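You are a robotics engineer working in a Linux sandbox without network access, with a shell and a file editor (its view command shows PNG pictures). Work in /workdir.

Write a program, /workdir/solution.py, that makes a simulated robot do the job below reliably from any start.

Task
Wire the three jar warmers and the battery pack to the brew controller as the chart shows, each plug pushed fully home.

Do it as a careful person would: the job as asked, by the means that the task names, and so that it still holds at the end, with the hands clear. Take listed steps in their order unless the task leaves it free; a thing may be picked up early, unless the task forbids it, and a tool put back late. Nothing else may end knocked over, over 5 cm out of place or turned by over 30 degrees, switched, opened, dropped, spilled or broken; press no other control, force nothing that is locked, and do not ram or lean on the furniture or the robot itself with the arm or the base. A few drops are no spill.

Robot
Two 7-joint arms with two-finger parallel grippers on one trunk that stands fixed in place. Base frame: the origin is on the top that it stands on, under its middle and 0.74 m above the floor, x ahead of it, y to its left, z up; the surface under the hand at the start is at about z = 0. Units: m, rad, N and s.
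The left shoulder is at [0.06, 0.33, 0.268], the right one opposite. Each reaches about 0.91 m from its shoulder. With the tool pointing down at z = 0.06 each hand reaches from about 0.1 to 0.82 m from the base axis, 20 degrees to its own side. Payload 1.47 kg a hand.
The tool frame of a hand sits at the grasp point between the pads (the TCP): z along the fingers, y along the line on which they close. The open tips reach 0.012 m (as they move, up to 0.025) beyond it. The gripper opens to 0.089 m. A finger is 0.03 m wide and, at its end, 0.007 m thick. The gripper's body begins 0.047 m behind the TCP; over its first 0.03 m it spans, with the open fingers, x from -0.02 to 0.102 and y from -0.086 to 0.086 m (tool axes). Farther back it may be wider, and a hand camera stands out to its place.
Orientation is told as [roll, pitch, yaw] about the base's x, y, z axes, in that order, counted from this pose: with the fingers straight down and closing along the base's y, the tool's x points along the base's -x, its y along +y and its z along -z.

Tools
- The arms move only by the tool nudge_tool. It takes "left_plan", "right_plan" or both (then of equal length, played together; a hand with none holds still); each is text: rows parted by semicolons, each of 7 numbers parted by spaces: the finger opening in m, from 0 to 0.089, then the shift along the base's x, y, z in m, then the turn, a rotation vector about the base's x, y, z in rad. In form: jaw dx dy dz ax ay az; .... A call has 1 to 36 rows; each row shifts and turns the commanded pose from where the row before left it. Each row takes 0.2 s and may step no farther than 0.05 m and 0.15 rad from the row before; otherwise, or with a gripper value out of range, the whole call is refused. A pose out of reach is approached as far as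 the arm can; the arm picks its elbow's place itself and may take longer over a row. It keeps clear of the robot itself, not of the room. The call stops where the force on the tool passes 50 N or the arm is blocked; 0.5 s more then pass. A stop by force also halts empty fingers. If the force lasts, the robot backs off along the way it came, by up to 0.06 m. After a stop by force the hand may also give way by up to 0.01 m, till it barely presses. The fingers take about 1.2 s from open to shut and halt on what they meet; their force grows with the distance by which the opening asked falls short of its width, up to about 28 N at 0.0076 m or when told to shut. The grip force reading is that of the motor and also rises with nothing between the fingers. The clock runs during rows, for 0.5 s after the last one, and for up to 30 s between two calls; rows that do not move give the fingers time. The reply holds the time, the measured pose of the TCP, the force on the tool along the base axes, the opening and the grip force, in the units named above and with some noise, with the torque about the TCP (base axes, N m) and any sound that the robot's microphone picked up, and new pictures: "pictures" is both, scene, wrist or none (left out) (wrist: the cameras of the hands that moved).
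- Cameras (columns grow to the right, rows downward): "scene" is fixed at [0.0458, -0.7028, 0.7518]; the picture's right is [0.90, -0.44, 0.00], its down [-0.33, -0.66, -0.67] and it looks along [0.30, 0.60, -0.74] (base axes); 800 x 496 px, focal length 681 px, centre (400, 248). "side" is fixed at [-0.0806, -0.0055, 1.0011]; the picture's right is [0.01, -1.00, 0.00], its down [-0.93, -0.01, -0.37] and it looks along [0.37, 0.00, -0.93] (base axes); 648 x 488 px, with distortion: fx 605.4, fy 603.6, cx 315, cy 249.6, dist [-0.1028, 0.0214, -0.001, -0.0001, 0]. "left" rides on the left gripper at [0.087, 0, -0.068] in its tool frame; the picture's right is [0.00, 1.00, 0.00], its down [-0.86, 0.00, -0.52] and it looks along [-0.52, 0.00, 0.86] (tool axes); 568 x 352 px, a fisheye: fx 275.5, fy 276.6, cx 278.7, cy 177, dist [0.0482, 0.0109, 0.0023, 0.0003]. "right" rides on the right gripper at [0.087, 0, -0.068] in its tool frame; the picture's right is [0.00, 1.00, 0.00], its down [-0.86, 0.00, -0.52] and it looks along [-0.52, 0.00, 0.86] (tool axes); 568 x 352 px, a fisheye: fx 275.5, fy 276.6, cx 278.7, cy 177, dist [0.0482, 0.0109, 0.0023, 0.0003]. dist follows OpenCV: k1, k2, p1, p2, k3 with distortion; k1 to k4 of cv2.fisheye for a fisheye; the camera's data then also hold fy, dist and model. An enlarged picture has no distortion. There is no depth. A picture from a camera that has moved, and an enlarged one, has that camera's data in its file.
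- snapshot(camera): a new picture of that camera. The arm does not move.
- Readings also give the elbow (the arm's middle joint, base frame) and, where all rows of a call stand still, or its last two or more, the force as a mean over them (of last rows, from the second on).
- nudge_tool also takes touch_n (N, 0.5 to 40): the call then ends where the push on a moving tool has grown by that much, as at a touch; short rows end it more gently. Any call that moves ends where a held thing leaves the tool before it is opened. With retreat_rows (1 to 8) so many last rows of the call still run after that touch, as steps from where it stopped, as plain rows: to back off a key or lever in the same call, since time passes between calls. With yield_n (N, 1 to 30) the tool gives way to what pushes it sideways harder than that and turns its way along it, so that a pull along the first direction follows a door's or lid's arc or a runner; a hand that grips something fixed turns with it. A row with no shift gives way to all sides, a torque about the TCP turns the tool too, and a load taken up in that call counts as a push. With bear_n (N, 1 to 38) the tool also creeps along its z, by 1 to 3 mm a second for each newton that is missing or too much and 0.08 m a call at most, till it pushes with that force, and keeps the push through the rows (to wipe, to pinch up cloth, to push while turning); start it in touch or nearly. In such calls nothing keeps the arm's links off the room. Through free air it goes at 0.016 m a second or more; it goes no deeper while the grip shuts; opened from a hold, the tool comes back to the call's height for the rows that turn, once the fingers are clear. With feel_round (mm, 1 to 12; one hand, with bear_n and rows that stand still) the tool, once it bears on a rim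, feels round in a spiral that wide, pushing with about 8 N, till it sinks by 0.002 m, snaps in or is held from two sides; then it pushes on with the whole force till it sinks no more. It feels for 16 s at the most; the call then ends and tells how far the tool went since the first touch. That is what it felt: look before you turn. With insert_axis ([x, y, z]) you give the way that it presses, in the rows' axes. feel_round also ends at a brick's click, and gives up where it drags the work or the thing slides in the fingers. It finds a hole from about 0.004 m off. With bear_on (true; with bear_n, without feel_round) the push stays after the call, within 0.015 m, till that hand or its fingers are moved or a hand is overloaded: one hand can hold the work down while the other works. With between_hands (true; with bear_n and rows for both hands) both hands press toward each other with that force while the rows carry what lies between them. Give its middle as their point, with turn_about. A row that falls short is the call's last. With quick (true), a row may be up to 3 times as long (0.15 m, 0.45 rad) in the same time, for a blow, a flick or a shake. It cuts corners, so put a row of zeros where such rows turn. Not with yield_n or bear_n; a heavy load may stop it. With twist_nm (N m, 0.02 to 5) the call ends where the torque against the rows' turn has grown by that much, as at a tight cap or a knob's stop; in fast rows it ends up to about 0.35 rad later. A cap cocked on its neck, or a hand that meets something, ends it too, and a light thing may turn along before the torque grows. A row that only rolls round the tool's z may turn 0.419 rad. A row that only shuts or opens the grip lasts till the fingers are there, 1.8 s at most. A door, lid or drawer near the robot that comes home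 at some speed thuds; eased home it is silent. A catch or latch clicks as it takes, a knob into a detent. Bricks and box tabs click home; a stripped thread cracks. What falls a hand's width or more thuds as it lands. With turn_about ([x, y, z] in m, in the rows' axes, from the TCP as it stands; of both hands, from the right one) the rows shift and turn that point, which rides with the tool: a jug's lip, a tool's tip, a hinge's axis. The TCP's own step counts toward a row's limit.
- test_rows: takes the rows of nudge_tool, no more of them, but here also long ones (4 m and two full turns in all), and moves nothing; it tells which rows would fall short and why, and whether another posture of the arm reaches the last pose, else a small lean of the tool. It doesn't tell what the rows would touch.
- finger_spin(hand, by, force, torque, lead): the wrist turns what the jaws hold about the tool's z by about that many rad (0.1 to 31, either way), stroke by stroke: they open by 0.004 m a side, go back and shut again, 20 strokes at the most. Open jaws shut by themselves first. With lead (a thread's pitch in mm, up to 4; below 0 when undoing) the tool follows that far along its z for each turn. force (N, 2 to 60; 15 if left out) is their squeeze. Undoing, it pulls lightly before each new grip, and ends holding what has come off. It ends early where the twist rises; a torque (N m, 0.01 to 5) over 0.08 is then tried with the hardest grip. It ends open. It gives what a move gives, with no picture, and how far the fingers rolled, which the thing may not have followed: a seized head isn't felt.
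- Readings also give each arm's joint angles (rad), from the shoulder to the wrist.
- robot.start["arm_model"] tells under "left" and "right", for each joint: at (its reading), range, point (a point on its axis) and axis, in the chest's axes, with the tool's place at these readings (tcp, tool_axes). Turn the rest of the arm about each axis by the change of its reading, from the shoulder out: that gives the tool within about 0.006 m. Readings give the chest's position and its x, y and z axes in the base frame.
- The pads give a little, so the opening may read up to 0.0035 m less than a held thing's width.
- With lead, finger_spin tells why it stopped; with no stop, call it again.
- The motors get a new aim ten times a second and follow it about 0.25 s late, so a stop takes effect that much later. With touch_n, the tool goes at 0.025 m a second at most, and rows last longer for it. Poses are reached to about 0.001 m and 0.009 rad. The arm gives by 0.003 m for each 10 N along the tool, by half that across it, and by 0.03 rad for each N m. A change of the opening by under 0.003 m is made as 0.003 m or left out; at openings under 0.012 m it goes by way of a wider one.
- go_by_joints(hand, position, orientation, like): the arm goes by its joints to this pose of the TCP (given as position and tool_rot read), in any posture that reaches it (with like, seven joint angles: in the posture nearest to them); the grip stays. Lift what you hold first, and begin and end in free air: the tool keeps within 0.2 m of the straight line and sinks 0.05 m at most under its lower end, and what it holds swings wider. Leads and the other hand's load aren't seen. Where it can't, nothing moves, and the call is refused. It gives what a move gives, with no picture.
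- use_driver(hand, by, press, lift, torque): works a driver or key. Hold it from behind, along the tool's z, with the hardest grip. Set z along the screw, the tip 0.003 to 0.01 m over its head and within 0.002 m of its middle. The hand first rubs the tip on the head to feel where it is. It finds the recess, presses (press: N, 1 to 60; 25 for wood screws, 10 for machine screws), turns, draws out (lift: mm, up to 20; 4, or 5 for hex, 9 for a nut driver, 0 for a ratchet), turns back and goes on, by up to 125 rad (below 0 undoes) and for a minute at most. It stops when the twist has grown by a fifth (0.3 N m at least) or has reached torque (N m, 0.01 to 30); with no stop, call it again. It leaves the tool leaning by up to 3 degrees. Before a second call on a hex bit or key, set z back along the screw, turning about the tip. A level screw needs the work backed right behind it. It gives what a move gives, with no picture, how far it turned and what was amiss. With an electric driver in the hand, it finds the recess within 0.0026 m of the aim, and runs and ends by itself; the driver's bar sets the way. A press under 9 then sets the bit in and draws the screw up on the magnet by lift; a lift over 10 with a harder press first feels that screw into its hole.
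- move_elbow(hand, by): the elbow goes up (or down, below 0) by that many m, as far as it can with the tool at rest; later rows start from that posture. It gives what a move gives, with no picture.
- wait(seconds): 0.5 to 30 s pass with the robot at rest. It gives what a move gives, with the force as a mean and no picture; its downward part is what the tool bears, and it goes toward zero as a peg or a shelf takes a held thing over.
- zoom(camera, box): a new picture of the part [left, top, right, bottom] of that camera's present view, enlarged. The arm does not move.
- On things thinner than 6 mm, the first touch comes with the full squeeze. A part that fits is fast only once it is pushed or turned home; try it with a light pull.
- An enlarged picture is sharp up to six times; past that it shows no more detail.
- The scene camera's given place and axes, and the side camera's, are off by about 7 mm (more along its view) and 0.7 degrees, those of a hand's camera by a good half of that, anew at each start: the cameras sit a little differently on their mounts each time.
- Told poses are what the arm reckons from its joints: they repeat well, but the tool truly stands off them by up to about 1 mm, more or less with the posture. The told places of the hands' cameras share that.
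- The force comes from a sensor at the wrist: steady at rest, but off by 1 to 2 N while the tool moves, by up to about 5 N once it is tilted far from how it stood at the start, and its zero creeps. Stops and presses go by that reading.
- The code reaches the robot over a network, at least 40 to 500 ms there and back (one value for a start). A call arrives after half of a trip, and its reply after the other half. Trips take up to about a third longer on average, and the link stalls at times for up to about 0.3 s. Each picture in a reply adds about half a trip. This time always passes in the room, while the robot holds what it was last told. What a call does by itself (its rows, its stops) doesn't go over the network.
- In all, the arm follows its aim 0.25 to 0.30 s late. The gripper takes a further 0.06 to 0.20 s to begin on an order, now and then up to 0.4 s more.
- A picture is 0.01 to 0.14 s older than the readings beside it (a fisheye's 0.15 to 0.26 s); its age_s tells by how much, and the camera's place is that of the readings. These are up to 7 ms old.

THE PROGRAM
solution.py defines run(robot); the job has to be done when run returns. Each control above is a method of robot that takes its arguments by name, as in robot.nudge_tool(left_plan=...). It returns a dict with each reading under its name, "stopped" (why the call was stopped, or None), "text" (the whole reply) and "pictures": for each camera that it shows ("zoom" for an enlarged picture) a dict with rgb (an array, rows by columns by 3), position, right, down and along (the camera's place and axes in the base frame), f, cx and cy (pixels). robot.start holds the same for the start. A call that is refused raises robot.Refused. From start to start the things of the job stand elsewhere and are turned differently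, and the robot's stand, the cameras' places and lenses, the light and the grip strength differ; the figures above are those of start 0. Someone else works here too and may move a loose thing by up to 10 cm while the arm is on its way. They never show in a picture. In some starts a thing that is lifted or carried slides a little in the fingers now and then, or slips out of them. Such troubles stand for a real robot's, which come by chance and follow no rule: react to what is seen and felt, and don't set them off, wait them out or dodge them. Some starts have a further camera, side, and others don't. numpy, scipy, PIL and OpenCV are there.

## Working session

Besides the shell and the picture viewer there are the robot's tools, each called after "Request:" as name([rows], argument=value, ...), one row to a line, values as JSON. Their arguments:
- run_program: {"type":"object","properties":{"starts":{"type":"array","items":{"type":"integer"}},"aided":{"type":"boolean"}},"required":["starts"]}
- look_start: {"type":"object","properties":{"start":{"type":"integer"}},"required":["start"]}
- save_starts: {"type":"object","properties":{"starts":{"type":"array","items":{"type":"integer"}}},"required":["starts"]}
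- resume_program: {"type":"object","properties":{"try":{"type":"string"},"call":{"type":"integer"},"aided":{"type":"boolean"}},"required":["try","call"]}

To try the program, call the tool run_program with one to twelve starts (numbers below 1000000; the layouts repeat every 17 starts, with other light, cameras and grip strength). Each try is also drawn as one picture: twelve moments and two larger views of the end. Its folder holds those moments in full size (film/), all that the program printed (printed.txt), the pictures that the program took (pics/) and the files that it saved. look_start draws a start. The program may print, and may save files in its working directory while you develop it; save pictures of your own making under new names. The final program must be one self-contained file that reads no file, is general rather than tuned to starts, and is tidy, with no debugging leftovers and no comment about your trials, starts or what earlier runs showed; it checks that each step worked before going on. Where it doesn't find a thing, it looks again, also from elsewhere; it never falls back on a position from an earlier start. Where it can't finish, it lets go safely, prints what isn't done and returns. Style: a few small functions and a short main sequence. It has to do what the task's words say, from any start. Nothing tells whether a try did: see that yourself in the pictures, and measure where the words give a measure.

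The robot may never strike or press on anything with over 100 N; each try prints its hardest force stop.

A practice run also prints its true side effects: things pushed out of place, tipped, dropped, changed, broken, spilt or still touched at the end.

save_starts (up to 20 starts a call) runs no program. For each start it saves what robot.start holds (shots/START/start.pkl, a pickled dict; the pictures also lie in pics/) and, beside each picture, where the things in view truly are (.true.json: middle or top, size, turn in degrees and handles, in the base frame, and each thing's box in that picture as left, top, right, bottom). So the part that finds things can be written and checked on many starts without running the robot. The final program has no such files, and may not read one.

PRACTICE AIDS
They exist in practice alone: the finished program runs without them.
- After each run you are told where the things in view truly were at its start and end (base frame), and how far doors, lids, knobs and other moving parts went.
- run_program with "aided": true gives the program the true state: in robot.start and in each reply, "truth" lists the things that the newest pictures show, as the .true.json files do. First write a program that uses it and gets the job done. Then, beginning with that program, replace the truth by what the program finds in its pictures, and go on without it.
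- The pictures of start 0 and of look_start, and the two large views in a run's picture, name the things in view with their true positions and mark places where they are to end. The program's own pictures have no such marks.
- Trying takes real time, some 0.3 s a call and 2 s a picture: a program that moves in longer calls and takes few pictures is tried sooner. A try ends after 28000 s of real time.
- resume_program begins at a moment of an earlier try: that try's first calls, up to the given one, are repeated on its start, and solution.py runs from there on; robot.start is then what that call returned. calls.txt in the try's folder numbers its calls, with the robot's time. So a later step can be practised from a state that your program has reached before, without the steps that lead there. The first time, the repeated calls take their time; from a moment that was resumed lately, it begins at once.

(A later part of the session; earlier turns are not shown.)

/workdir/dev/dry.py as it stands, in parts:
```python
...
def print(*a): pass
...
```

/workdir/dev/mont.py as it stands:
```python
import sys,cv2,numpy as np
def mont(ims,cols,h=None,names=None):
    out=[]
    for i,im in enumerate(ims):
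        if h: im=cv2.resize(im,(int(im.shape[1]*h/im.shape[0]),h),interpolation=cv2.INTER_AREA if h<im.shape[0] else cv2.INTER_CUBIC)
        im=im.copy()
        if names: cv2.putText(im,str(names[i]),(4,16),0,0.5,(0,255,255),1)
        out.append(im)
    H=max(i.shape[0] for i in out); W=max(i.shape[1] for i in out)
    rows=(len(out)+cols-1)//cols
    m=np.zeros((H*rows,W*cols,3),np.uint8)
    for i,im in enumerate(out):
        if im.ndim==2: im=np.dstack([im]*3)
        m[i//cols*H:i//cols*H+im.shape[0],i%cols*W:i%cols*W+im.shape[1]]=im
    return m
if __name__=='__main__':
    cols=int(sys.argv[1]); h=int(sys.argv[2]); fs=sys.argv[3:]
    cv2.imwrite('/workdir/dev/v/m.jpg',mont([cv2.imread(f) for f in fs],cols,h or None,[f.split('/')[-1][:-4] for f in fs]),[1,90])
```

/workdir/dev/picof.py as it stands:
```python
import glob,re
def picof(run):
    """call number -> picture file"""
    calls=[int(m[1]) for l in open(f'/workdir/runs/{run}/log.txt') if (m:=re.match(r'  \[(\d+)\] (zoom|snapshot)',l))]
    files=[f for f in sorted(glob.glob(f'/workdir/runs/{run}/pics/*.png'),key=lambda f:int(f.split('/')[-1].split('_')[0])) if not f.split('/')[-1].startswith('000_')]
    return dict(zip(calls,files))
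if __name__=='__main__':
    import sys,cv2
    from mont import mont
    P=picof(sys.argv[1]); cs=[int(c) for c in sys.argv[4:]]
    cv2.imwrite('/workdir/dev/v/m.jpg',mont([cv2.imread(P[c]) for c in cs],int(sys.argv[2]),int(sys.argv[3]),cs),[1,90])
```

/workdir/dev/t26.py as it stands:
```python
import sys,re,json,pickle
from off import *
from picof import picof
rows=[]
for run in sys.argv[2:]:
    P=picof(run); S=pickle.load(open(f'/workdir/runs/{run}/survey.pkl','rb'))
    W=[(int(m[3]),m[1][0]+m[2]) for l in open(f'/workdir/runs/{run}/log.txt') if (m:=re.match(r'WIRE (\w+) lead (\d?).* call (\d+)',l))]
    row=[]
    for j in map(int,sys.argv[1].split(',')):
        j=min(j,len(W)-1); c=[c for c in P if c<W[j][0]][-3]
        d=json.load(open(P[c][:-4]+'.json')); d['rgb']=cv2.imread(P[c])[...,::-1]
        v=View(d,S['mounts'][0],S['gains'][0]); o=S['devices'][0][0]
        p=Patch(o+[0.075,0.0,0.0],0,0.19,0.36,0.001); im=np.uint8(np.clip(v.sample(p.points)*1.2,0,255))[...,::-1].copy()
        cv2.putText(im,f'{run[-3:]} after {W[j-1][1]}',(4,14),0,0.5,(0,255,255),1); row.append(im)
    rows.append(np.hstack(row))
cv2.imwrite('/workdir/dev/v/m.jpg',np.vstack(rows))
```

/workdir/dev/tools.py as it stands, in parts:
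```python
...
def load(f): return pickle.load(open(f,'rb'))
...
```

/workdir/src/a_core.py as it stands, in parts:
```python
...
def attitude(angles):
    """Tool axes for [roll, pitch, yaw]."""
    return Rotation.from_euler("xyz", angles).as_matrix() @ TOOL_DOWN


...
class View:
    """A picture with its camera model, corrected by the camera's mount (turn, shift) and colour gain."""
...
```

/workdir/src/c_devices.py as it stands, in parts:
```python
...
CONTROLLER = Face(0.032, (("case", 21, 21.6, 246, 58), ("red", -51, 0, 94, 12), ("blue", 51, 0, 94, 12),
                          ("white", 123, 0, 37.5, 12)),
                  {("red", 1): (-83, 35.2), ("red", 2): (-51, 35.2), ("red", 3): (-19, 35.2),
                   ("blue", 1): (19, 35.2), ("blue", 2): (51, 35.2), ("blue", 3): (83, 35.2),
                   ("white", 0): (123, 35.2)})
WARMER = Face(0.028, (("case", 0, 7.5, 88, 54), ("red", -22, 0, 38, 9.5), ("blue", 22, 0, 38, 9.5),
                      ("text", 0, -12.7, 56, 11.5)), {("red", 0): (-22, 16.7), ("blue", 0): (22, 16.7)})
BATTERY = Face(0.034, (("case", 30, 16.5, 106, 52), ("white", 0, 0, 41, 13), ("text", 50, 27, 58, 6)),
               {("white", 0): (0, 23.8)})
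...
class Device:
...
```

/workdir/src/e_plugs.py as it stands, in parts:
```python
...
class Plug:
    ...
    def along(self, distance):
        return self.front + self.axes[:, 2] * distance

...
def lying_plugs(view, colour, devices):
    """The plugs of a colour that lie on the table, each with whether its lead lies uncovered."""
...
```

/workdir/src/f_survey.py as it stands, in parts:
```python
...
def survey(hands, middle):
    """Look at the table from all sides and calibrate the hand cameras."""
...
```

Request:
run_program(starts=[128,129,130,131,132,133,137,139,140,141,142,143])

```text
start 128: the program ran to its end; ended at 2531 s after 1279 calls; force stops 0; side effects: none; picture: runs/035_start128/film.png
truly, at the start (base frame, m): red lead middle [0.104, 0.169, 0.003]; red plug middle [0.052, 0.084, 0.007], turned 161.0 degrees; red plug middle [0.09, 0.07, 0.007], turned 161.0 degrees; red lead middle [0.351, -0.366, 0.003]; red plug middle [0.331, -0.269, 0.007], turned -180.0 degrees; red plug middle [0.371, -0.269, 0.007], turned -180.0 degrees; red lead middle [0.343, 0.263, 0.003]; red plug middle [0.317, 0.167, 0.007], turned 177.0 degrees; red plug middle [0.356, 0.164, 0.007], turned 176.0 degrees; blue lead middle [0.423, -0.366, 0.003]; blue plug middle [0.403, -0.266, 0.007], turned -180.0 degrees; blue plug middle [0.443, -0.266, 0.007], turned -180.0 degrees; blue lead middle [0.193, 0.247, 0.003]; blue plug middle [0.21, 0.147, 0.007], turned -159.0 degrees; blue plug middle [0.247, 0.161, 0.007], turned -159.0 degrees; blue lead middle [0.428, 0.263, 0.003]
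truly, at the end (base frame, m): red lead middle [0.294, 0.023, 0.126]; red plug middle [0.219, 0.054, 0.046], turned -4.0 degrees; red plug middle [0.314, -0.028, 0.044], turned 89.0 degrees; red lead middle [0.301, 0.035, 0.111]; red plug middle [0.219, 0.022, 0.046], turned -15.0 degrees; red plug middle [0.315, 0.09, 0.042], turned -91.0 degrees; red lead middle [0.293, -0.051, 0.063]; red plug middle [0.315, -0.146, 0.042], turned 90.0 degrees; red plug middle [0.219, -0.01, 0.046], turned -30.0 degrees; blue lead middle [0.242, -0.189, 0.075]; blue plug middle [0.219, -0.112, 0.044], turned -102.0 degrees; blue plug middle [0.315, -0.19, 0.04], turned 1.0 degrees; blue lead middle [0.263, -0.105, 0.092]; blue plug middle [0.219, -0.048, 0.044], turned 7.0 degrees; blue plug middle [0.315, -0.072, 0.04], turned 93.0 degrees; blue lead middle [0.428, 0.263, 0.003]

start 129: the program ran to its end; ended at 2124 s after 1197 calls; force stops 0; side effects: none; picture: runs/035_start129/film.png
truly, at the start (base frame, m): red lead middle [0.168, 0.178, 0.003]; red plug middle [0.151, 0.08, 0.007], turned -178.0 degrees; red plug middle [0.191, 0.081, 0.007], turned -178.0 degrees; red lead middle [0.401, -0.366, 0.003]; red plug middle [0.381, -0.269, 0.007], turned -180.0 degrees; red plug middle [0.421, -0.269, 0.007], turned -180.0 degrees; red lead middle [0.388, 0.266, 0.003]; red plug middle [0.368, 0.169, 0.007], turned -180.0 degrees; red plug middle [0.408, 0.169, 0.007], turned 180.0 degrees; blue lead middle [0.477, -0.388, 0.003]; blue plug middle [0.461, -0.288, 0.007], turned 178.0 degrees; blue plug middle [0.5, -0.289, 0.007], turned 178.0 degrees; blue lead middle [0.256, 0.254, 0.003]; blue plug middle [0.208, 0.164, 0.007], turned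 163.0 degrees; blue plug middle [0.246, 0.153, 0.007], turned 163.0 degrees; blue lead middle [0.459, 0.266, 0.003]
truly, at the end (base frame, m): red lead middle [0.345, -0.045, 0.089]; red plug middle [0.365, -0.146, 0.042], turned 90.0 degrees; red plug middle [0.269, -0.01, 0.046], turned 0.0 degrees; red lead middle [0.335, 0.011, 0.101]; red plug middle [0.364, 0.089, 0.044], turned -87.0 degrees; red plug middle [0.269, 0.022, 0.046], turned 0.0 degrees; red lead middle [0.34, 0.053, 0.059]; red plug middle [0.365, -0.028, 0.042], turned 90.0 degrees; red plug middle [0.269, 0.055, 0.046], turned 0.0 degrees; blue lead middle [0.341, -0.046, 0.111]; blue plug middle [0.365, 0.046, 0.04], turned -84.0 degrees; blue plug middle [0.269, -0.08, 0.044], turned 1.0 degrees; blue lead middle [0.329, -0.094, 0.117]; blue plug middle [0.269, -0.048, 0.044], turned -1.0 degrees; blue plug middle [0.365, -0.072, 0.04], turned 93.0 degrees; blue lead middle [0.338, -0.115, 0.111]

start 130: the program ran to its end; ended at 5330 s after 2571 calls; force stops 0; side effects: none; picture: runs/035_start130/film.png
truly, at the start (base frame, m): red lead middle [0.305, 0.248, 0.014]; red plug middle [0.261, 0.16, 0.007], turned -119.0 degrees; red plug middle [0.291, 0.153, 0.007], turned 84.0 degrees; red lead middle [0.447, -0.401, 0.003]; red plug middle [0.431, -0.302, 0.007], turned 179.0 degrees; red plug middle [0.47, -0.305, 0.007], turned 176.0 degrees; red lead middle [0.439, 0.216, 0.003]; red plug middle [0.418, 0.119, 0.007], turned -180.0 degrees; red plug middle [0.458, 0.119, 0.007], turned 180.0 degrees; blue lead middle [0.522, -0.439, 0.003]; blue plug middle [0.519, -0.337, 0.007], turned 172.0 degrees; blue plug middle [0.554, -0.343, 0.007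], turned 173.0 degrees; blue lead middle [0.367, 0.216, 0.003]; blue plug middle [0.347, 0.117, 0.007], turned 180.0 degrees; blue plug middle [0.387, 0.117, 0.007], turned -180.0 degrees; blue lead middle [0.509, 0.216, 0.003]
truly, at the end (base frame, m): red lead middle [0.397, -0.005, 0.061]; red plug middle [0.415, -0.078, 0.042], turned 2.0 degrees; red plug middle [0.319, 0.004, 0.046], turned 90.0 degrees; red lead middle [0.393, -0.002, 0.127]; red plug middle [0.319, -0.028, 0.046], turned 0.0 degrees; red plug middle [0.415, 0.04, 0.042], turned -90.0 degrees; red lead middle [0.387, -0.095, 0.084]; red plug middle [0.415, -0.196, 0.042], turned 90.0 degrees; red plug middle [0.319, -0.06, 0.046], turned -1.0 degrees; blue lead middle [0.396, -0.1, 0.097]; blue plug middle [0.415, -0.004, 0.04], turned -90.0 degrees; blue plug middle [0.319, -0.13, 0.044], turned 0.0 degrees; blue lead middle [0.375, -0.06, 0.086]; blue plug middle [0.415, -0.122, 0.04], turned 89.0 degrees; blue plug middle [0.319, -0.098, 0.044], turned 2.0 degrees; blue lead middle [0.393, -0.162, 0.095]

start 131: the program ran to its end; ended at 2231 s after 1146 calls; force stops 0; side effects: none; picture: runs/035_start131/film.png
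truly, at the start (base frame, m): red lead middle [0.214, 0.222, 0.003]; red plug middle [0.243, 0.127, 0.007], turned -152.0 degrees; red plug middle [0.278, 0.146, 0.007], turned -152.0 degrees; red lead middle [0.447, -0.378, 0.003]; red plug middle [0.43, -0.28, 0.007], turned 179.0 degrees; red plug middle [0.47, -0.281, 0.007], turned 179.0 degrees; red lead middle [0.444, 0.266, 0.003]; red plug middle [0.417, 0.17, 0.007], turned 176.0 degrees; red plug middle [0.457, 0.167, 0.007], turned 176.0 degrees; blue lead middle [0.546, -0.395, 0.003]; blue plug middle [0.518, -0.296, 0.007], turned -175.0 degrees; blue plug middle [0.558, -0.293, 0.007], turned -175.0 degrees; blue lead middle [0.334, 0.256, 0.003]; blue plug middle [0.318, 0.156, 0.007], turned -178.0 degrees; blue plug middle [0.358, 0.157, 0.007], turned -178.0 degrees; blue lead middle [0.509, 0.266, 0.003]
truly, at the end (base frame, m): red lead middle [0.367, -0.006, 0.106]; red plug middle [0.319, 0.054, 0.046], turned 0.0 degrees; red plug middle [0.415, -0.028, 0.042], turned 91.0 degrees; red lead middle [0.393, 0.045, 0.126]; red plug middle [0.319, 0.022, 0.046], turned 0.0 degrees; red plug middle [0.415, 0.09, 0.042], turned -90.0 degrees; red lead middle [0.395, -0.045, 0.081]; red plug middle [0.415, -0.146, 0.042], turned 90.0 degrees; red plug middle [0.319, -0.01, 0.046], turned 0.0 degrees; blue lead middle [0.395, -0.049, 0.099]; blue plug middle [0.415, 0.046, 0.04], turned -89.0 degrees; blue plug middle [0.319, -0.08, 0.044], turned 0.0 degrees; blue lead middle [0.391, -0.048, 0.129]; blue plug middle [0.319, -0.048, 0.044], turned -1.0 degrees; blue plug middle [0.415, -0.072, 0.04], turned 93.0 degrees; blue lead middle [0.389, -0.11, 0.098]

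start 132: the program ran to its end; ended at 2189 s after 1167 calls; force stops 0; side effects: none; picture: runs/035_start132/film.png
truly, at the start (base frame, m): red lead middle [0.255, 0.254, 0.003]; red plug middle [0.268, 0.155, 0.007], turned -160.0 degrees; red plug middle [0.306, 0.169, 0.007], turned -161.0 degrees; red lead middle [0.451, -0.366, 0.003]; red plug middle [0.431, -0.269, 0.007], turned -180.0 degrees; red plug middle [0.471, -0.269, 0.007], turned -180.0 degrees; red lead middle [0.438, 0.266, 0.003]; red plug middle [0.418, 0.169, 0.007], turned -180.0 degrees; red plug middle [0.458, 0.169, 0.007], turned 180.0 degrees; blue lead middle [0.516, -0.381, 0.003]; blue plug middle [0.503, -0.28, 0.007], turned 176.0 degrees; blue plug middle [0.543, -0.283, 0.007], turned 176.0 degrees; blue lead middle [0.367, 0.266, 0.003]; blue plug middle [0.347, 0.167, 0.007], turned -180.0 degrees; blue plug middle [0.387, 0.167, 0.007], turned 180.0 degrees; blue lead middle [0.509, 0.266, 0.003]
truly, at the end (base frame, m): red lead middle [0.361, -0.009, 0.105]; red plug middle [0.319, 0.054, 0.046], turned -1.0 degrees; red plug middle [0.415, -0.028, 0.042], turned 92.0 degrees; red lead middle [0.387, 0.015, 0.105]; red plug middle [0.415, 0.09, 0.042], turned -90.0 degrees; red plug middle [0.319, 0.022, 0.046], turned 0.0 degrees; red lead middle [0.395, -0.046, 0.092]; red plug middle [0.415, -0.145, 0.042], turned 90.0 degrees; red plug middle [0.319, -0.01, 0.046], turned 0.0 degrees; blue lead middle [0.394, -0.048, 0.1]; blue plug middle [0.415, 0.046, 0.04], turned -90.0 degrees; blue plug middle [0.319, -0.08, 0.044], turned 0.0 degrees; blue lead middle [0.379, -0.014, 0.089]; blue plug middle [0.415, -0.072, 0.04], turned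 89.0 degrees; blue plug middle [0.319, -0.048, 0.044], turned 1.0 degrees; blue lead middle [0.387, -0.109, 0.097]

start 133: the program ran to its end; ended at 1845 s after 933 calls; force stops 0; side effects: none; picture: runs/035_start133/film.png
truly, at the start (base frame, m): red lead middle [0.054, 0.172, 0.003]; red plug middle [0.093, 0.081, 0.007], turned -145.0 degrees; red plug middle [0.126, 0.104, 0.007], turned -145.0 degrees; red lead middle [0.351, -0.466, 0.003]; red plug middle [0.331, -0.369, 0.007], turned -180.0 degrees; red plug middle [0.371, -0.369, 0.007], turned -180.0 degrees; red lead middle [0.345, 0.159, 0.003]; red plug middle [0.32, 0.063, 0.007], turned 177.0 degrees; red plug middle [0.359, 0.061, 0.007], turned 177.0 degrees; blue lead middle [0.479, -0.484, 0.003]; blue plug middle [0.437, -0.391, 0.007], turned -167.0 degrees; blue plug middle [0.476, -0.382, 0.007], turned -167.0 degrees; blue lead middle [0.225, 0.182, 0.003]; blue plug middle [0.242, 0.082, 0.007], turned -159.0 degrees; blue plug middle [0.28, 0.096, 0.007], turned -159.0 degrees; blue lead middle [0.398, 0.226, 0.003]
truly, at the end (base frame, m): red lead middle [0.054, 0.172, 0.003]; red plug middle [0.093, 0.081, 0.007], turned -145.0 degrees; red plug middle [0.126, 0.104, 0.007], turned -145.0 degrees; red lead middle [0.241, -0.198, 0.099]; red plug middle [0.219, -0.11, 0.046], turned -100.0 degrees; red plug middle [0.315, -0.245, 0.042], turned -11.0 degrees; red lead middle [0.287, -0.046, 0.066]; red plug middle [0.315, -0.128, 0.042], turned 89.0 degrees; red plug middle [0.219, -0.046, 0.046], turned 14.0 degrees; blue lead middle [0.267, -0.115, 0.103]; blue plug middle [0.315, -0.054, 0.04], turned -85.0 degrees; blue plug middle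 [0.198, -0.166, 0.04], turned -26.0 degrees; blue lead middle [0.294, -0.184, 0.109]; blue plug middle [0.219, -0.148, 0.044], turned -22.0 degrees; blue plug middle [0.315, -0.172, 0.04], turned 94.0 degrees; blue lead middle [0.306, -0.235, 0.103]

start 137: the program ran to its end; ended at 2661 s after 1407 calls; force stops 0; side effects: none; picture: runs/035_start137/film.png
truly, at the start (base frame, m): red lead middle [0.239, 0.213, 0.003]; red plug middle [0.183, 0.136, 0.007], turned 162.0 degrees; red plug middle [0.218, 0.113, 0.007], turned 156.0 degrees; red lead middle [0.421, -0.379, 0.004]; red plug middle [0.428, -0.278, 0.007], turned 165.0 degrees; red plug middle [0.468, -0.293, 0.007], turned 166.0 degrees; red lead middle [0.438, 0.266, 0.003]; red plug middle [0.418, 0.169, 0.007], turned -180.0 degrees; red plug middle [0.458, 0.169, 0.007], turned 180.0 degrees; blue lead middle [0.536, -0.393, 0.003]; blue plug middle [0.511, -0.297, 0.007], turned 179.0 degrees; blue plug middle [0.552, -0.29, 0.007], turned -179.0 degrees; blue lead middle [0.275, 0.259, 0.004]; blue plug middle [0.259, 0.158, 0.007], turned -177.0 degrees; blue plug middle [0.3, 0.161, 0.007], turned -178.0 degrees; blue lead middle [0.502, 0.328, 0.003]
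truly, at the end (base frame, m): red lead middle [0.37, -0.089, 0.113]; red plug middle [0.319, -0.01, 0.046], turned 0.0 degrees; red plug middle [0.415, -0.146, 0.042], turned 90.0 degrees; red lead middle [0.397, 0.055, 0.063]; red plug middle [0.415, -0.027, 0.042], turned 0.0 degrees; red plug middle [0.319, 0.055, 0.046], turned -91.0 degrees; red lead middle [0.37, 0.075, 0.132]; red plug middle [0.319, 0.022, 0.046], turned 90.0 degrees; red plug middle [0.415, 0.09, 0.042], turned -1.0 degrees; blue lead middle [0.393, -0.047, 0.106]; blue plug middle [0.415, 0.046, 0.04], turned -89.0 degrees; blue plug middle [0.319, -0.08, 0.044], turned 0.0 degrees; blue lead middle [0.393, -0.05, 0.128]; blue plug middle [0.319, -0.048, 0.044], turned -1.0 degrees; blue plug middle [0.415, -0.072, 0.04], turned 92.0 degrees; blue lead middle [0.389, -0.113, 0.107]

start 139: the program ran to its end; ended at 2293 s after 1107 calls; force stops 0; side effects: none; picture: runs/035_start139/film.png
truly, at the start (base frame, m): red lead middle [0.08, 0.17, 0.003]; red plug middle [0.098, 0.072, 0.007], turned -158.0 degrees; red plug middle [0.135, 0.087, 0.007], turned -158.0 degrees; red lead middle [0.35, -0.366, 0.003]; red plug middle [0.331, -0.269, 0.007], turned -180.0 degrees; red plug middle [0.371, -0.269, 0.007], turned 180.0 degrees; red lead middle [0.341, 0.276, 0.003]; red plug middle [0.318, 0.179, 0.007], turned 179.0 degrees; red plug middle [0.358, 0.178, 0.007], turned 179.0 degrees; blue lead middle [0.489, -0.386, 0.003]; blue plug middle [0.423, -0.309, 0.007], turned -151.0 degrees; blue plug middle [0.458, -0.289, 0.007], turned -151.0 degrees; blue lead middle [0.25, 0.298, 0.003]; blue plug middle [0.242, 0.197, 0.007], turned -173.0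 degrees; blue plug middle [0.282, 0.202, 0.007], turned -173.0 degrees; blue lead middle [0.409, 0.266, 0.003]
truly, at the end (base frame, m): red lead middle [0.27, -0.006, 0.127]; red plug middle [0.219, 0.054, 0.046], turned -4.0 degrees; red plug middle [0.315, -0.028, 0.042], turned 90.0 degrees; red lead middle [0.306, 0.034, 0.098]; red plug middle [0.219, 0.022, 0.046], turned -15.0 degrees; red plug middle [0.315, 0.09, 0.042], turned -92.0 degrees; red lead middle [0.276, -0.089, 0.106]; red plug middle [0.219, -0.01, 0.046], turned -30.0 degrees; red plug middle [0.315, -0.146, 0.042], turned 91.0 degrees; blue lead middle [0.294, -0.049, 0.098]; blue plug middle [0.315, 0.046, 0.04], turned -91.0 degrees; blue plug middle [0.219, -0.08, 0.044], turned 0.0 degrees; blue lead middle [0.262, -0.181, 0.119]; blue plug middle [0.219, -0.112, 0.044], turned -11.0 degrees; blue plug middle [0.315, -0.19, 0.04], turned 91.0 degrees; blue lead middle [0.283, -0.013, 0.097]

start 140: the program ran to its end; ended at 2471 s after 1387 calls; force stops 0; side effects: none; picture: runs/035_start140/film.png
truly, at the start (base frame, m): red lead middle [0.116, 0.128, 0.003]; red plug middle [0.079, 0.035, 0.007], turned 170.0 degrees; red plug middle [0.119, 0.029, 0.007], turned 170.0 degrees; red lead middle [0.35, -0.366, 0.003]; red plug middle [0.331, -0.269, 0.007], turned -180.0 degrees; red plug middle [0.371, -0.269, 0.007], turned 180.0 degrees; red lead middle [0.339, 0.266, 0.003]; red plug middle [0.318, 0.169, 0.007], turned -180.0 degrees; red plug middle [0.358, 0.169, 0.007], turned 180.0 degrees; blue lead middle [0.45, -0.393, 0.003]; blue plug middle [0.411, -0.299, 0.007], turned -169.0 degrees; blue plug middle [0.451, -0.291,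 0.007], turned -169.0 degrees; blue lead middle [0.23, 0.244, 0.003]; blue plug middle [0.197, 0.148, 0.007], turned 173.0 degrees; blue plug middle [0.237, 0.143, 0.007], turned 173.0 degrees; blue lead middle [0.404, 0.271, 0.003]
truly, at the end (base frame, m): red lead middle [0.28, -0.08, 0.12]; red plug middle [0.219, -0.01, 0.046], turned 15.0 degrees; red plug middle [0.315, -0.146, 0.042], turned 91.0 degrees; red lead middle [0.289, 0.051, 0.131]; red plug middle [0.219, 0.022, 0.046], turned 30.0 degrees; red plug middle [0.314, 0.089, 0.045], turned -88.0 degrees; red lead middle [0.29, 0.053, 0.06]; red plug middle [0.315, -0.027, 0.042], turned 91.0 degrees; red plug middle [0.219, 0.054, 0.046], turned -9.0 degrees; blue lead middle [0.286, -0.052, 0.087]; blue plug middle [0.315, 0.046, 0.04], turned -87.0 degrees; blue plug middle [0.219, -0.08, 0.044], turned 1.0 degrees; blue lead middle [0.283, -0.125, 0.124]; blue plug middle [0.315, -0.19, 0.04], turned 90.0 degrees; blue plug middle [0.219, -0.112, 0.044], turned -9.0 degrees; blue lead middle [0.275, -0.01, 0.091]

start 141: the program ran to its end; ended at 2414 s after 1248 calls; force stops 0; side effects: none; picture: runs/035_start141/film.png
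truly, at the start (base frame, m): red lead middle [0.202, 0.25, 0.003]; red plug middle [0.137, 0.173, 0.007], turned 150.0 degrees; red plug middle [0.173, 0.156, 0.007], turned 153.0 degrees; red lead middle [0.403, -0.379, 0.003]; red plug middle [0.381, -0.281, 0.007], turned -176.0 degrees; red plug middle [0.418, -0.282, 0.007], turned -176.0 degrees; red lead middle [0.388, 0.261, 0.003]; red plug middle [0.367, 0.164, 0.007], turned 180.0 degrees; red plug middle [0.407, 0.164, 0.007], turned 180.0 degrees; blue lead middle [0.463, -0.377, 0.003]; blue plug middle [0.459, -0.277, 0.007], turned 172.0 degrees; blue plug middle [0.498, -0.278, 0.007], turned 170.0 degrees; blue lead middle [0.285, 0.253, 0.003]; blue plug middle [0.273, 0.153, 0.007], turned -176.0 degrees; blue plug middle [0.312, 0.154, 0.007], turned -173.0 degrees; blue lead middle [0.459, 0.266, 0.003]
truly, at the end (base frame, m): red lead middle [0.346, 0.015, 0.106]; red plug middle [0.366, 0.09, 0.043], turned 2.0 degrees; red plug middle [0.269, 0.022, 0.046], turned 89.0 degrees; red lead middle [0.354, -0.048, 0.091]; red plug middle [0.365, -0.146, 0.042], turned -1.0 degrees; red plug middle [0.269, -0.01, 0.046], turned -90.0 degrees; red lead middle [0.337, 0.052, 0.063]; red plug middle [0.365, -0.028, 0.042], turned 90.0 degrees; red plug middle [0.269, 0.054, 0.046], turned 0.0 degrees; blue lead middle [0.345, -0.048, 0.101]; blue plug middle [0.365, 0.046, 0.04], turned -85.0 degrees; blue plug middle [0.269, -0.08, 0.044], turned -1.0 degrees; blue lead middle [0.342, -0.051, 0.129]; blue plug middle [0.269, -0.048, 0.044], turned -1.0 degrees; blue plug middle [0.365, -0.072, 0.04], turned 91.0 degrees; blue lead middle [0.341, -0.112, 0.101]

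start 142: the program ran to its end; ended at 2515 s after 1261 calls; force stops 0; side effects: none; picture: runs/035_start142/film.png
truly, at the start (base frame, m): red lead middle [0.201, 0.271, 0.003]; red plug middle [0.177, 0.174, 0.007], turned 178.0 degrees; red plug middle [0.217, 0.173, 0.007], turned 178.0 degrees; red lead middle [0.401, -0.316, 0.003]; red plug middle [0.381, -0.219, 0.007], turned -180.0 degrees; red plug middle [0.421, -0.219, 0.007], turned -180.0 degrees; red lead middle [0.388, 0.316, 0.003]; red plug middle [0.368, 0.219, 0.007], turned -180.0 degrees; red plug middle [0.408, 0.219, 0.007], turned 180.0 degrees; blue lead middle [0.479, -0.344, 0.003]; blue plug middle [0.478, -0.242, 0.007], turned 169.0 degrees; blue plug middle [0.518, -0.249, 0.007], turned 169.0 degrees; blue lead middle [0.291, 0.343, 0.003]; blue plug middle [0.281, 0.242, 0.007], turned -175.0 degrees; blue plug middle [0.32, 0.246, 0.007], turned -175.0 degrees; blue lead middle [0.459, 0.316, 0.003]
truly, at the end (base frame, m): red lead middle [0.346, 0.005, 0.09]; red plug middle [0.365, -0.096, 0.042], turned 89.0 degrees; red plug middle [0.269, 0.04, 0.046], turned -1.0 degrees; red lead middle [0.335, 0.065, 0.109]; red plug middle [0.364, 0.14, 0.044], turned -90.0 degrees; red plug middle [0.269, 0.072, 0.046], turned -1.0 degrees; red lead middle [0.34, 0.103, 0.059]; red plug middle [0.365, 0.023, 0.042], turned 90.0 degrees; red plug middle [0.269, 0.104, 0.046], turned -2.0 degrees; blue lead middle [0.34, 0.004, 0.111]; blue plug middle [0.365, 0.096, 0.04], turned -86.0 degrees; blue plug middle [0.269, -0.03, 0.044], turned -1.0 degrees; blue lead middle [0.33, -0.042, 0.119]; blue plug middle [0.269, 0.002, 0.044], turned -2.0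 degrees; blue plug middle [0.365, -0.022, 0.04], turned 92.0 degrees; blue lead middle [0.338, -0.064, 0.11]

start 143: the program ran to its end; ended at 2268 s after 1150 calls; force stops 0; side effects: none; picture: runs/035_start143/film.png
truly, at the start (base frame, m): red lead middle [0.167, 0.127, 0.004]; red plug middle [0.099, 0.056, 0.007], turned 146.0 degrees; red plug middle [0.132, 0.033, 0.007], turned 146.0 degrees; red lead middle [0.35, -0.366, 0.003]; red plug middle [0.331, -0.269, 0.007], turned -180.0 degrees; red plug middle [0.371, -0.269, 0.007], turned 180.0 degrees; red lead middle [0.337, 0.255, 0.003]; red plug middle [0.318, 0.157, 0.007], turned -179.0 degrees; red plug middle [0.358, 0.157, 0.007], turned -179.0 degrees; blue lead middle [0.451, -0.389, 0.003]; blue plug middle [0.427, -0.29, 0.007], turned -178.0 degrees; blue plug middle [0.467, -0.289, 0.007], turned -178.0 degrees; blue lead middle [0.201, 0.244, 0.003]; blue plug middle [0.178, 0.146, 0.007], turned 178.0 degrees; blue plug middle [0.218, 0.144, 0.007], turned 178.0 degrees; blue lead middle [0.409, 0.266, 0.003]
truly, at the end (base frame, m): red lead middle [0.275, 0.0, 0.112]; red plug middle [0.219, 0.054, 0.046], turned -4.0 degrees; red plug middle [0.315, -0.028, 0.042], turned 90.0 degrees; red lead middle [0.289, 0.018, 0.084]; red plug middle [0.315, 0.09, 0.042], turned -91.0 degrees; red plug middle [0.219, 0.022, 0.046], turned -14.0 degrees; red lead middle [0.289, -0.068, 0.102]; red plug middle [0.219, -0.01, 0.046], turned -31.0 degrees; red plug middle [0.315, -0.146, 0.042], turned 91.0 degrees; blue lead middle [0.292, -0.043, 0.113]; blue plug middle [0.315, 0.046, 0.04], turned -92.0 degrees; blue plug middle [0.219, -0.08, 0.044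], turned 0.0 degrees; blue lead middle [0.291, -0.113, 0.103]; blue plug middle [0.315, -0.19, 0.04], turned 89.0 degrees; blue plug middle [0.219, -0.112, 0.044], turned -10.0 degrees; blue lead middle [0.285, -0.021, 0.062]
```

```bash
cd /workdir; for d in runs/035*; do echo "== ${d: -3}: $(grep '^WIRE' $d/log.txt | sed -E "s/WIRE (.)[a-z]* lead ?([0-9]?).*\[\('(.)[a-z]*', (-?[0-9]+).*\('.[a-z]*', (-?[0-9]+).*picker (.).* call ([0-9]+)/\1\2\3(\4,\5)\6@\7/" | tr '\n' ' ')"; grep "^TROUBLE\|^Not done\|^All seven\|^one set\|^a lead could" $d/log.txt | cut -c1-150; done
```

```text
== 128: b1l(0,10)l@38 r3l(0,-30)l@180 b3l(0,-10)r@321 r2r(0,-15)r@522 pl(0,-180)r@717 r1l(0,-5)l@896 
TROUBLE2 no blue lead was found within reach 494
TROUBLE2 a lead lay close to the shoulder and was moved out 679
TROUBLE2 no blue lead was found within reach 689
TROUBLE2 no blue lead was found within reach 1040
TROUBLE2 no blue lead was found within reach 1064
TROUBLE2 no blue lead was found within reach 1088
TROUBLE2 no blue lead was found within reach 1112
TROUBLE2 no blue lead was found within reach 1136
TROUBLE2 no blue lead was found within reach 1160
TROUBLE2 no blue lead was found within reach 1184
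TROUBLE2 no blue lead was found within reach 1208
TROUBLE2 no blue lead was found within reach 1232
TROUBLE2 no blue lead was found within reach 1256
one setback followed another
Not done: blue lead 2
== 129: r1l(1,1)l@38 b1l(1,1)l@216 r3l(1,1)l@360 b3l(1,-9)l@524 b2r(6,1)r@675 r2r(1,1)r@830 pl(1,-179)r@1007 
All seven leads are plugged in.
== 130: r1l(0,0)l@38 b1l(0,0)l@207 r3l(0,0)l@371 b3l(0,-20)l@517 b2r(0,0)r@671 r2r(0,0)r@829 pl(0,-180)r@1282 pl(0,-180)r@1503 pl(0,-180)r@1724 pl(0,-180)r@1956 pl(0,-180)r@2188 pl(0,-180)r@2420 pl(0,-180)r@2537 
TROUBLE a plug would not go home 1086
TROUBLE the hanging plug is turned away 1349
TROUBLE the hanging plug is turned away 1380
TROUBLE the hanging plug is turned away 1411
TROUBLE the hanging plug is turned away 1442
TROUBLE the hanging plug is turned away 1473
TROUBLE2 the lead has to be taken up anew 1474
TROUBLE the hanging plug is turned away 1570
TROUBLE the hanging plug is turned away 1601
TROUBLE the hanging plug is turned away 1632
TROUBLE the hanging plug is turned away 1663
TROUBLE the hanging plug is turned away 1694
TROUBLE2 the lead has to be taken up anew 1695
TROUBLE the hanging plug is turned away 1802
TROUBLE the hanging plug is turned away 1833
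TROUBLE the hanging plug is turned away 1864
TROUBLE the hanging plug is turned away 1895
TROUBLE the hanging plug is turned away 1926
TROUBLE2 the lead has to be taken up anew 1927
TROUBLE the hanging plug is turned away 2034
TROUBLE the hanging plug is turned away 2065
TROUBLE the hanging plug is turned away 2096
TROUBLE the hanging plug is turned away 2127
TROUBLE the hanging plug is turned away 2158
TROUBLE2 the lead has to be taken up anew 2159
TROUBLE the hanging plug is turned away 2266
TROUBLE the hanging plug is turned away 2297
TROUBLE the hanging plug is turned away 2328
TROUBLE the hanging plug is turned away 2359
TROUBLE the hanging plug is turned away 2390
TROUBLE2 the lead has to be taken up anew 2391
TROUBLE the left hand fell short of its goal (None) 2494
TROUBLE the left hand fell short of its goal (None) 2497
TROUBLE the left hand fell short of its goal (None) 2500
TROUBLE the left hand fell short of its goal (None) 2503
TROUBLE the left hand fell short of its goal (None) 2506
TROUBLE2 the lead has to be taken up anew 2507
TROUBLE a plug slipped out of the right hand 2550
TROUBLE2 the lead has to be taken up anew 2551
TROUBLE2 the right hand fell short of its goal (None) 2555
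TROUBLE2 the right hand fell short of its goal (None) 2558
TROUBLE2 the right hand fell short of its goal (None) 2561
one setback followed another
TROUBLE2 the right hand fell short of its goal (None) 2564
TROUBLE2 the right hand fell short of its goal (None) 2567
TROUBLE2 the right hand fell short of its goal (None) 2570
one setback followed another
Not done: power lead
== 131: r1l(0,0)l@38 b1l(0,0)l@188 r3l(0,0)l@334 b3l(0,-5)l@488 b2r(0,0)r@645 r2r(0,0)r@802 pl(0,-180)r@952 
All seven leads are plugged in.
== 132: r1l(0,0)l@38 b1l(0,0)l@210 r3l(0,0)l@376 b3l(0,-5)l@526 b2r(0,0)r@681 r2r(0,0)r@844 pl(0,-180)r@996 
All seven leads are plugged in.
== 133: r1l(0,15)l@38 pl(270,-180)r@201 b3l(-30,-45)l@352 b1l(0,-20)l@505 r3l(-10,-10)r@648 b2r(5,-10)r@819 
TROUBLE the left hand fell short of its goal (None) 905
TROUBLE the left hand fell short of its goal (None) 907
TROUBLE the left hand fell short of its goal (None) 909
TROUBLE the left hand fell short of its goal (None) 911
TROUBLE the left hand fell short of its goal (None) 913
TROUBLE the left hand fell short of its goal (None) 915
TROUBLE the left hand fell short of its goal (None) 917
TROUBLE the left hand fell short of its goal (None) 919
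TROUBLE the left hand fell short of its goal (None) 921
TROUBLE the left hand fell short of its goal (None) 923
a lead could not be plugged in at both ends
TROUBLE2 the left hand fell short of its goal (None) 926
TROUBLE2 the left hand fell short of its goal (None) 929
TROUBLE2 the left hand fell short of its goal (None) 932
one setback followed another
Not done: red lead 2, blue lead 2
== 137: r1l(0,0)r@38 b1l(0,0)l@208 r3l(0,0)l@370 b3l(0,-5)l@521 b2r(0,0)r@674 r2r(0,0)l@831 pl(0,-180)r@1239 
All seven leads are plugged in.
== 139: b1l(0,10)l@38 r3l(0,-30)l@181 b3l(0,-10)l@320 b2r(0,0)r@467 r2r(0,-15)r@634 r1l(0,-5)l@779 pl(0,-180)r@941 
Not done: blue lead 1
== 140: r1l(0,-10)l@38 b1l(0,10)l@179 b2r(5,0)r@325 r2r(0,30)r@472 r3l(0,15)l@892 b3l(0,-10)l@1046 pl(0,-180)r@1209 
TROUBLE a plug would not go home 728
All seven leads are plugged in.
== 141: r1l(0,0)l@38 b1l(0,0)l@204 r3l(0,0)r@345 b3l(0,-10)l@525 b2r(5,0)r@673 r2r(0,0)l@836 pl(0,-180)r@1058 
All seven leads are plugged in.
== 142: r1l(0,0)l@38 b1l(0,0)l@189 r3l(0,0)l@347 b3l(0,0)l@528 b2r(5,0)r@675 r2r(0,0)r@842 pl(0,-180)r@1094 
All seven leads are plugged in.
== 143: b1l(0,10)l@38 r3l(0,-30)l@194 r2r(0,-15)r@356 r1l(0,-5)l@503 pl(0,-180)r@688 b3l(0,-10)l@864 b2r(0,0)r@1012 
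TROUBLE2 the fingers met something on the way down 335
All seven leads are plugged in.
```

```bash
cd /workdir/dev && python t26.py 1,2,4,5 035_start129 035_start142 035_start141 035_start137 035_start140 035_start131 035_start132
```

```text
(no output)
```

View /workdir/dev/v/m.jpg

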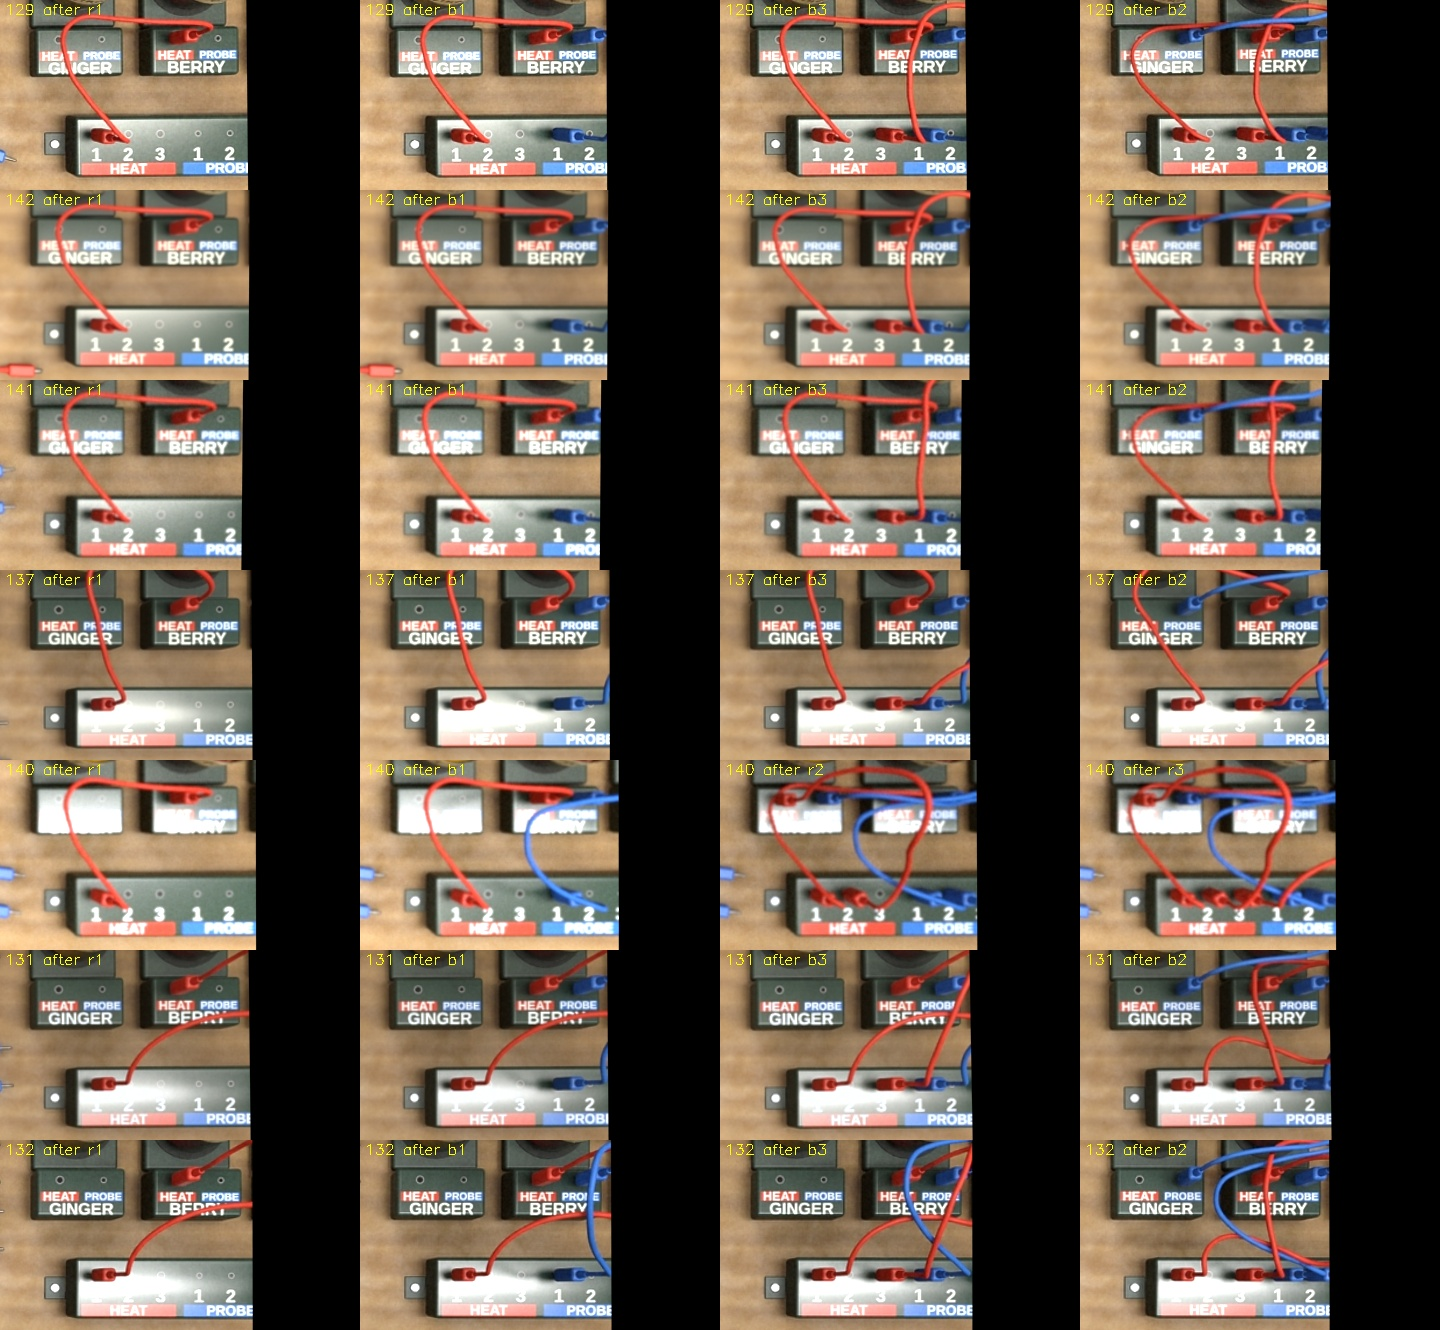

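```bash
cd /workdir/dev && cat > t30.py <<'E'
import sys,re,json,pickle
from off import *
from picof import picof
for d in sorted(glob.glob('/workdir/runs/03[25]*')):
    run=d.split('/')[-1]; P=picof(run); S=pickle.load(open(d+'/survey.pkl','rb')); ds=[Device(f,*x) for f,x in zip((CONTROLLER,BATTERY,WARMER,WARMER,WARMER),S['devices'])]
    out=[]
    for l in open(d+'/log.txt'):
        if m:=re.match(r'  \[(\d+)\]',l): n=int(m[1])
        if l.startswith('PICK'):
            w=l.split(); v=[float(x) for x in re.findall(r'-?\d+\.\d*(?:e[-+]?\d+)?',l)]; side=1 if w[1]=='left' else -1; col=w[2]; k=(1-side)//2
            c=[c for c in P if c<=n][-3+k]; pc=json.load(open(P[c][:-4]+'.json')); pc['rgb']=cv2.imread(P[c])[...,::-1]
            pl=[p for p,_ in lying_plugs(View(pc,S['mounts'][k],S['gains'][k]),col,ds)]
            pl.sort(key=lambda p:np.linalg.norm(p.along(-0.014)[:2]-v[:2])); ty=attitude(v[3:6])[:,1]
            off_=(pl[1].front-pl[0].front)@ty if len(pl)>1 and np.linalg.norm(pl[1].front-pl[0].front)<0.06 else 0
            leg='good' if off_*side<0 else 'bad' if off_*side>0 else '?'
        if m:=re.match(r"WIRE (\w)\w+ lead (\d?).*?\('(\w).*picker (\w)",l): out.append(f'{m[1]}{m[2]}{m[3].upper()}{m[4]}:{leg}')
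    print(run[-3:],' '.join(out[:8]))
E
python t30.py
```

```text
116 r1Rr:good pLr:bad b1Ll:bad r3Ll:good b3Ll:good b2Rr:good r2Ll:bad
117 r1Ll:bad b1Ll:bad r3Ll:good b3Ll:good b2Rr:good r2Rr:bad pLr:bad
118 r1Rr:good b1Ll:bad r3Ll:good b3Ll:good b2Rr:good r2Ll:bad pLr:bad
119 r1Rr:good b1Ll:bad r3Ll:good b3Ll:good b2Rr:good r2Ll:bad pLr:bad
120 r1Rr:bad b1Ll:bad r3Ll:bad b3Ll:good b2Rr:good r2Ll:good pLr:good
121 r1Ll:bad b1Ll:bad r3Ll:bad b3Ll:good b2Rr:good r2Rr:good pLr:bad
122 b1Ll:good r3Ll:bad b3Ll:bad b2Rr:good r2Rr:bad r1Ll:bad
123 b1Ll:good r3Rr:bad b3Ll:bad b2Rr:good r2Ll:bad r1Ll:bad pLr:bad
124 r1Rr:bad b1Ll:bad r3Ll:good b3Ll:good b2Rr:good r2Ll:bad pLr:bad
125 r1Rr:good b1Ll:bad r3Ll:good b3Ll:good b2Rr:good r2Ll:good pLr:bad
126 b1Ll:good r3Rr:good b2Rr:good r2Ll:bad r1Ll:bad b3Ll:good pLr:bad
127 r1Ll:bad b1Ll:bad r3Rr:good b3Ll:good b2Rr:good r2Ll:bad pLr:bad
128 b1Ll:bad r3Ll:good b3Lr:good r2Rr:bad pLr:bad r1Ll:?
129 r1Ll:good b1Ll:bad r3Ll:good b3Ll:good b2Rr:good r2Rr:good pLr:bad
130 r1Ll:good b1Ll:good r3Ll:good b3Ll:good b2Rr:good r2Rr:bad pLr:bad pLr:?
131 r1Ll:bad b1Ll:bad r3Ll:good b3Ll:good b2Rr:good r2Rr:bad pLr:bad
132 r1Ll:bad b1Ll:good r3Ll:good b3Ll:good b2Rr:good r2Rr:good pLr:bad
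133 r1Ll:good pLr:bad b3Ll:bad b1Ll:bad r3Lr:good b2Rr:good
137 r1Lr:bad b1Ll:bad r3Ll:bad b3Ll:good b2Rr:good r2Rl:good pLr:bad
139 b1Ll:good r3Ll:bad b3Ll:bad b2Rr:good r2Rr:bad r1Ll:bad pLr:bad
140 r1Ll:good b1Ll:good b2Rr:good r2Rr:bad r3Ll:bad b3Ll:good pLr:bad
141 r1Ll:good b1Ll:bad r3Lr:bad b3Ll:good b2Rr:good r2Rl:bad pLr:bad
142 r1Ll:good b1Ll:bad r3Ll:good b3Ll:good b2Rr:good r2Rr:good pLr:bad
143 b1Ll:good r3Ll:bad r2Rr:good r1Ll:bad pLr:bad b3Ll:good b2Rr:good
```

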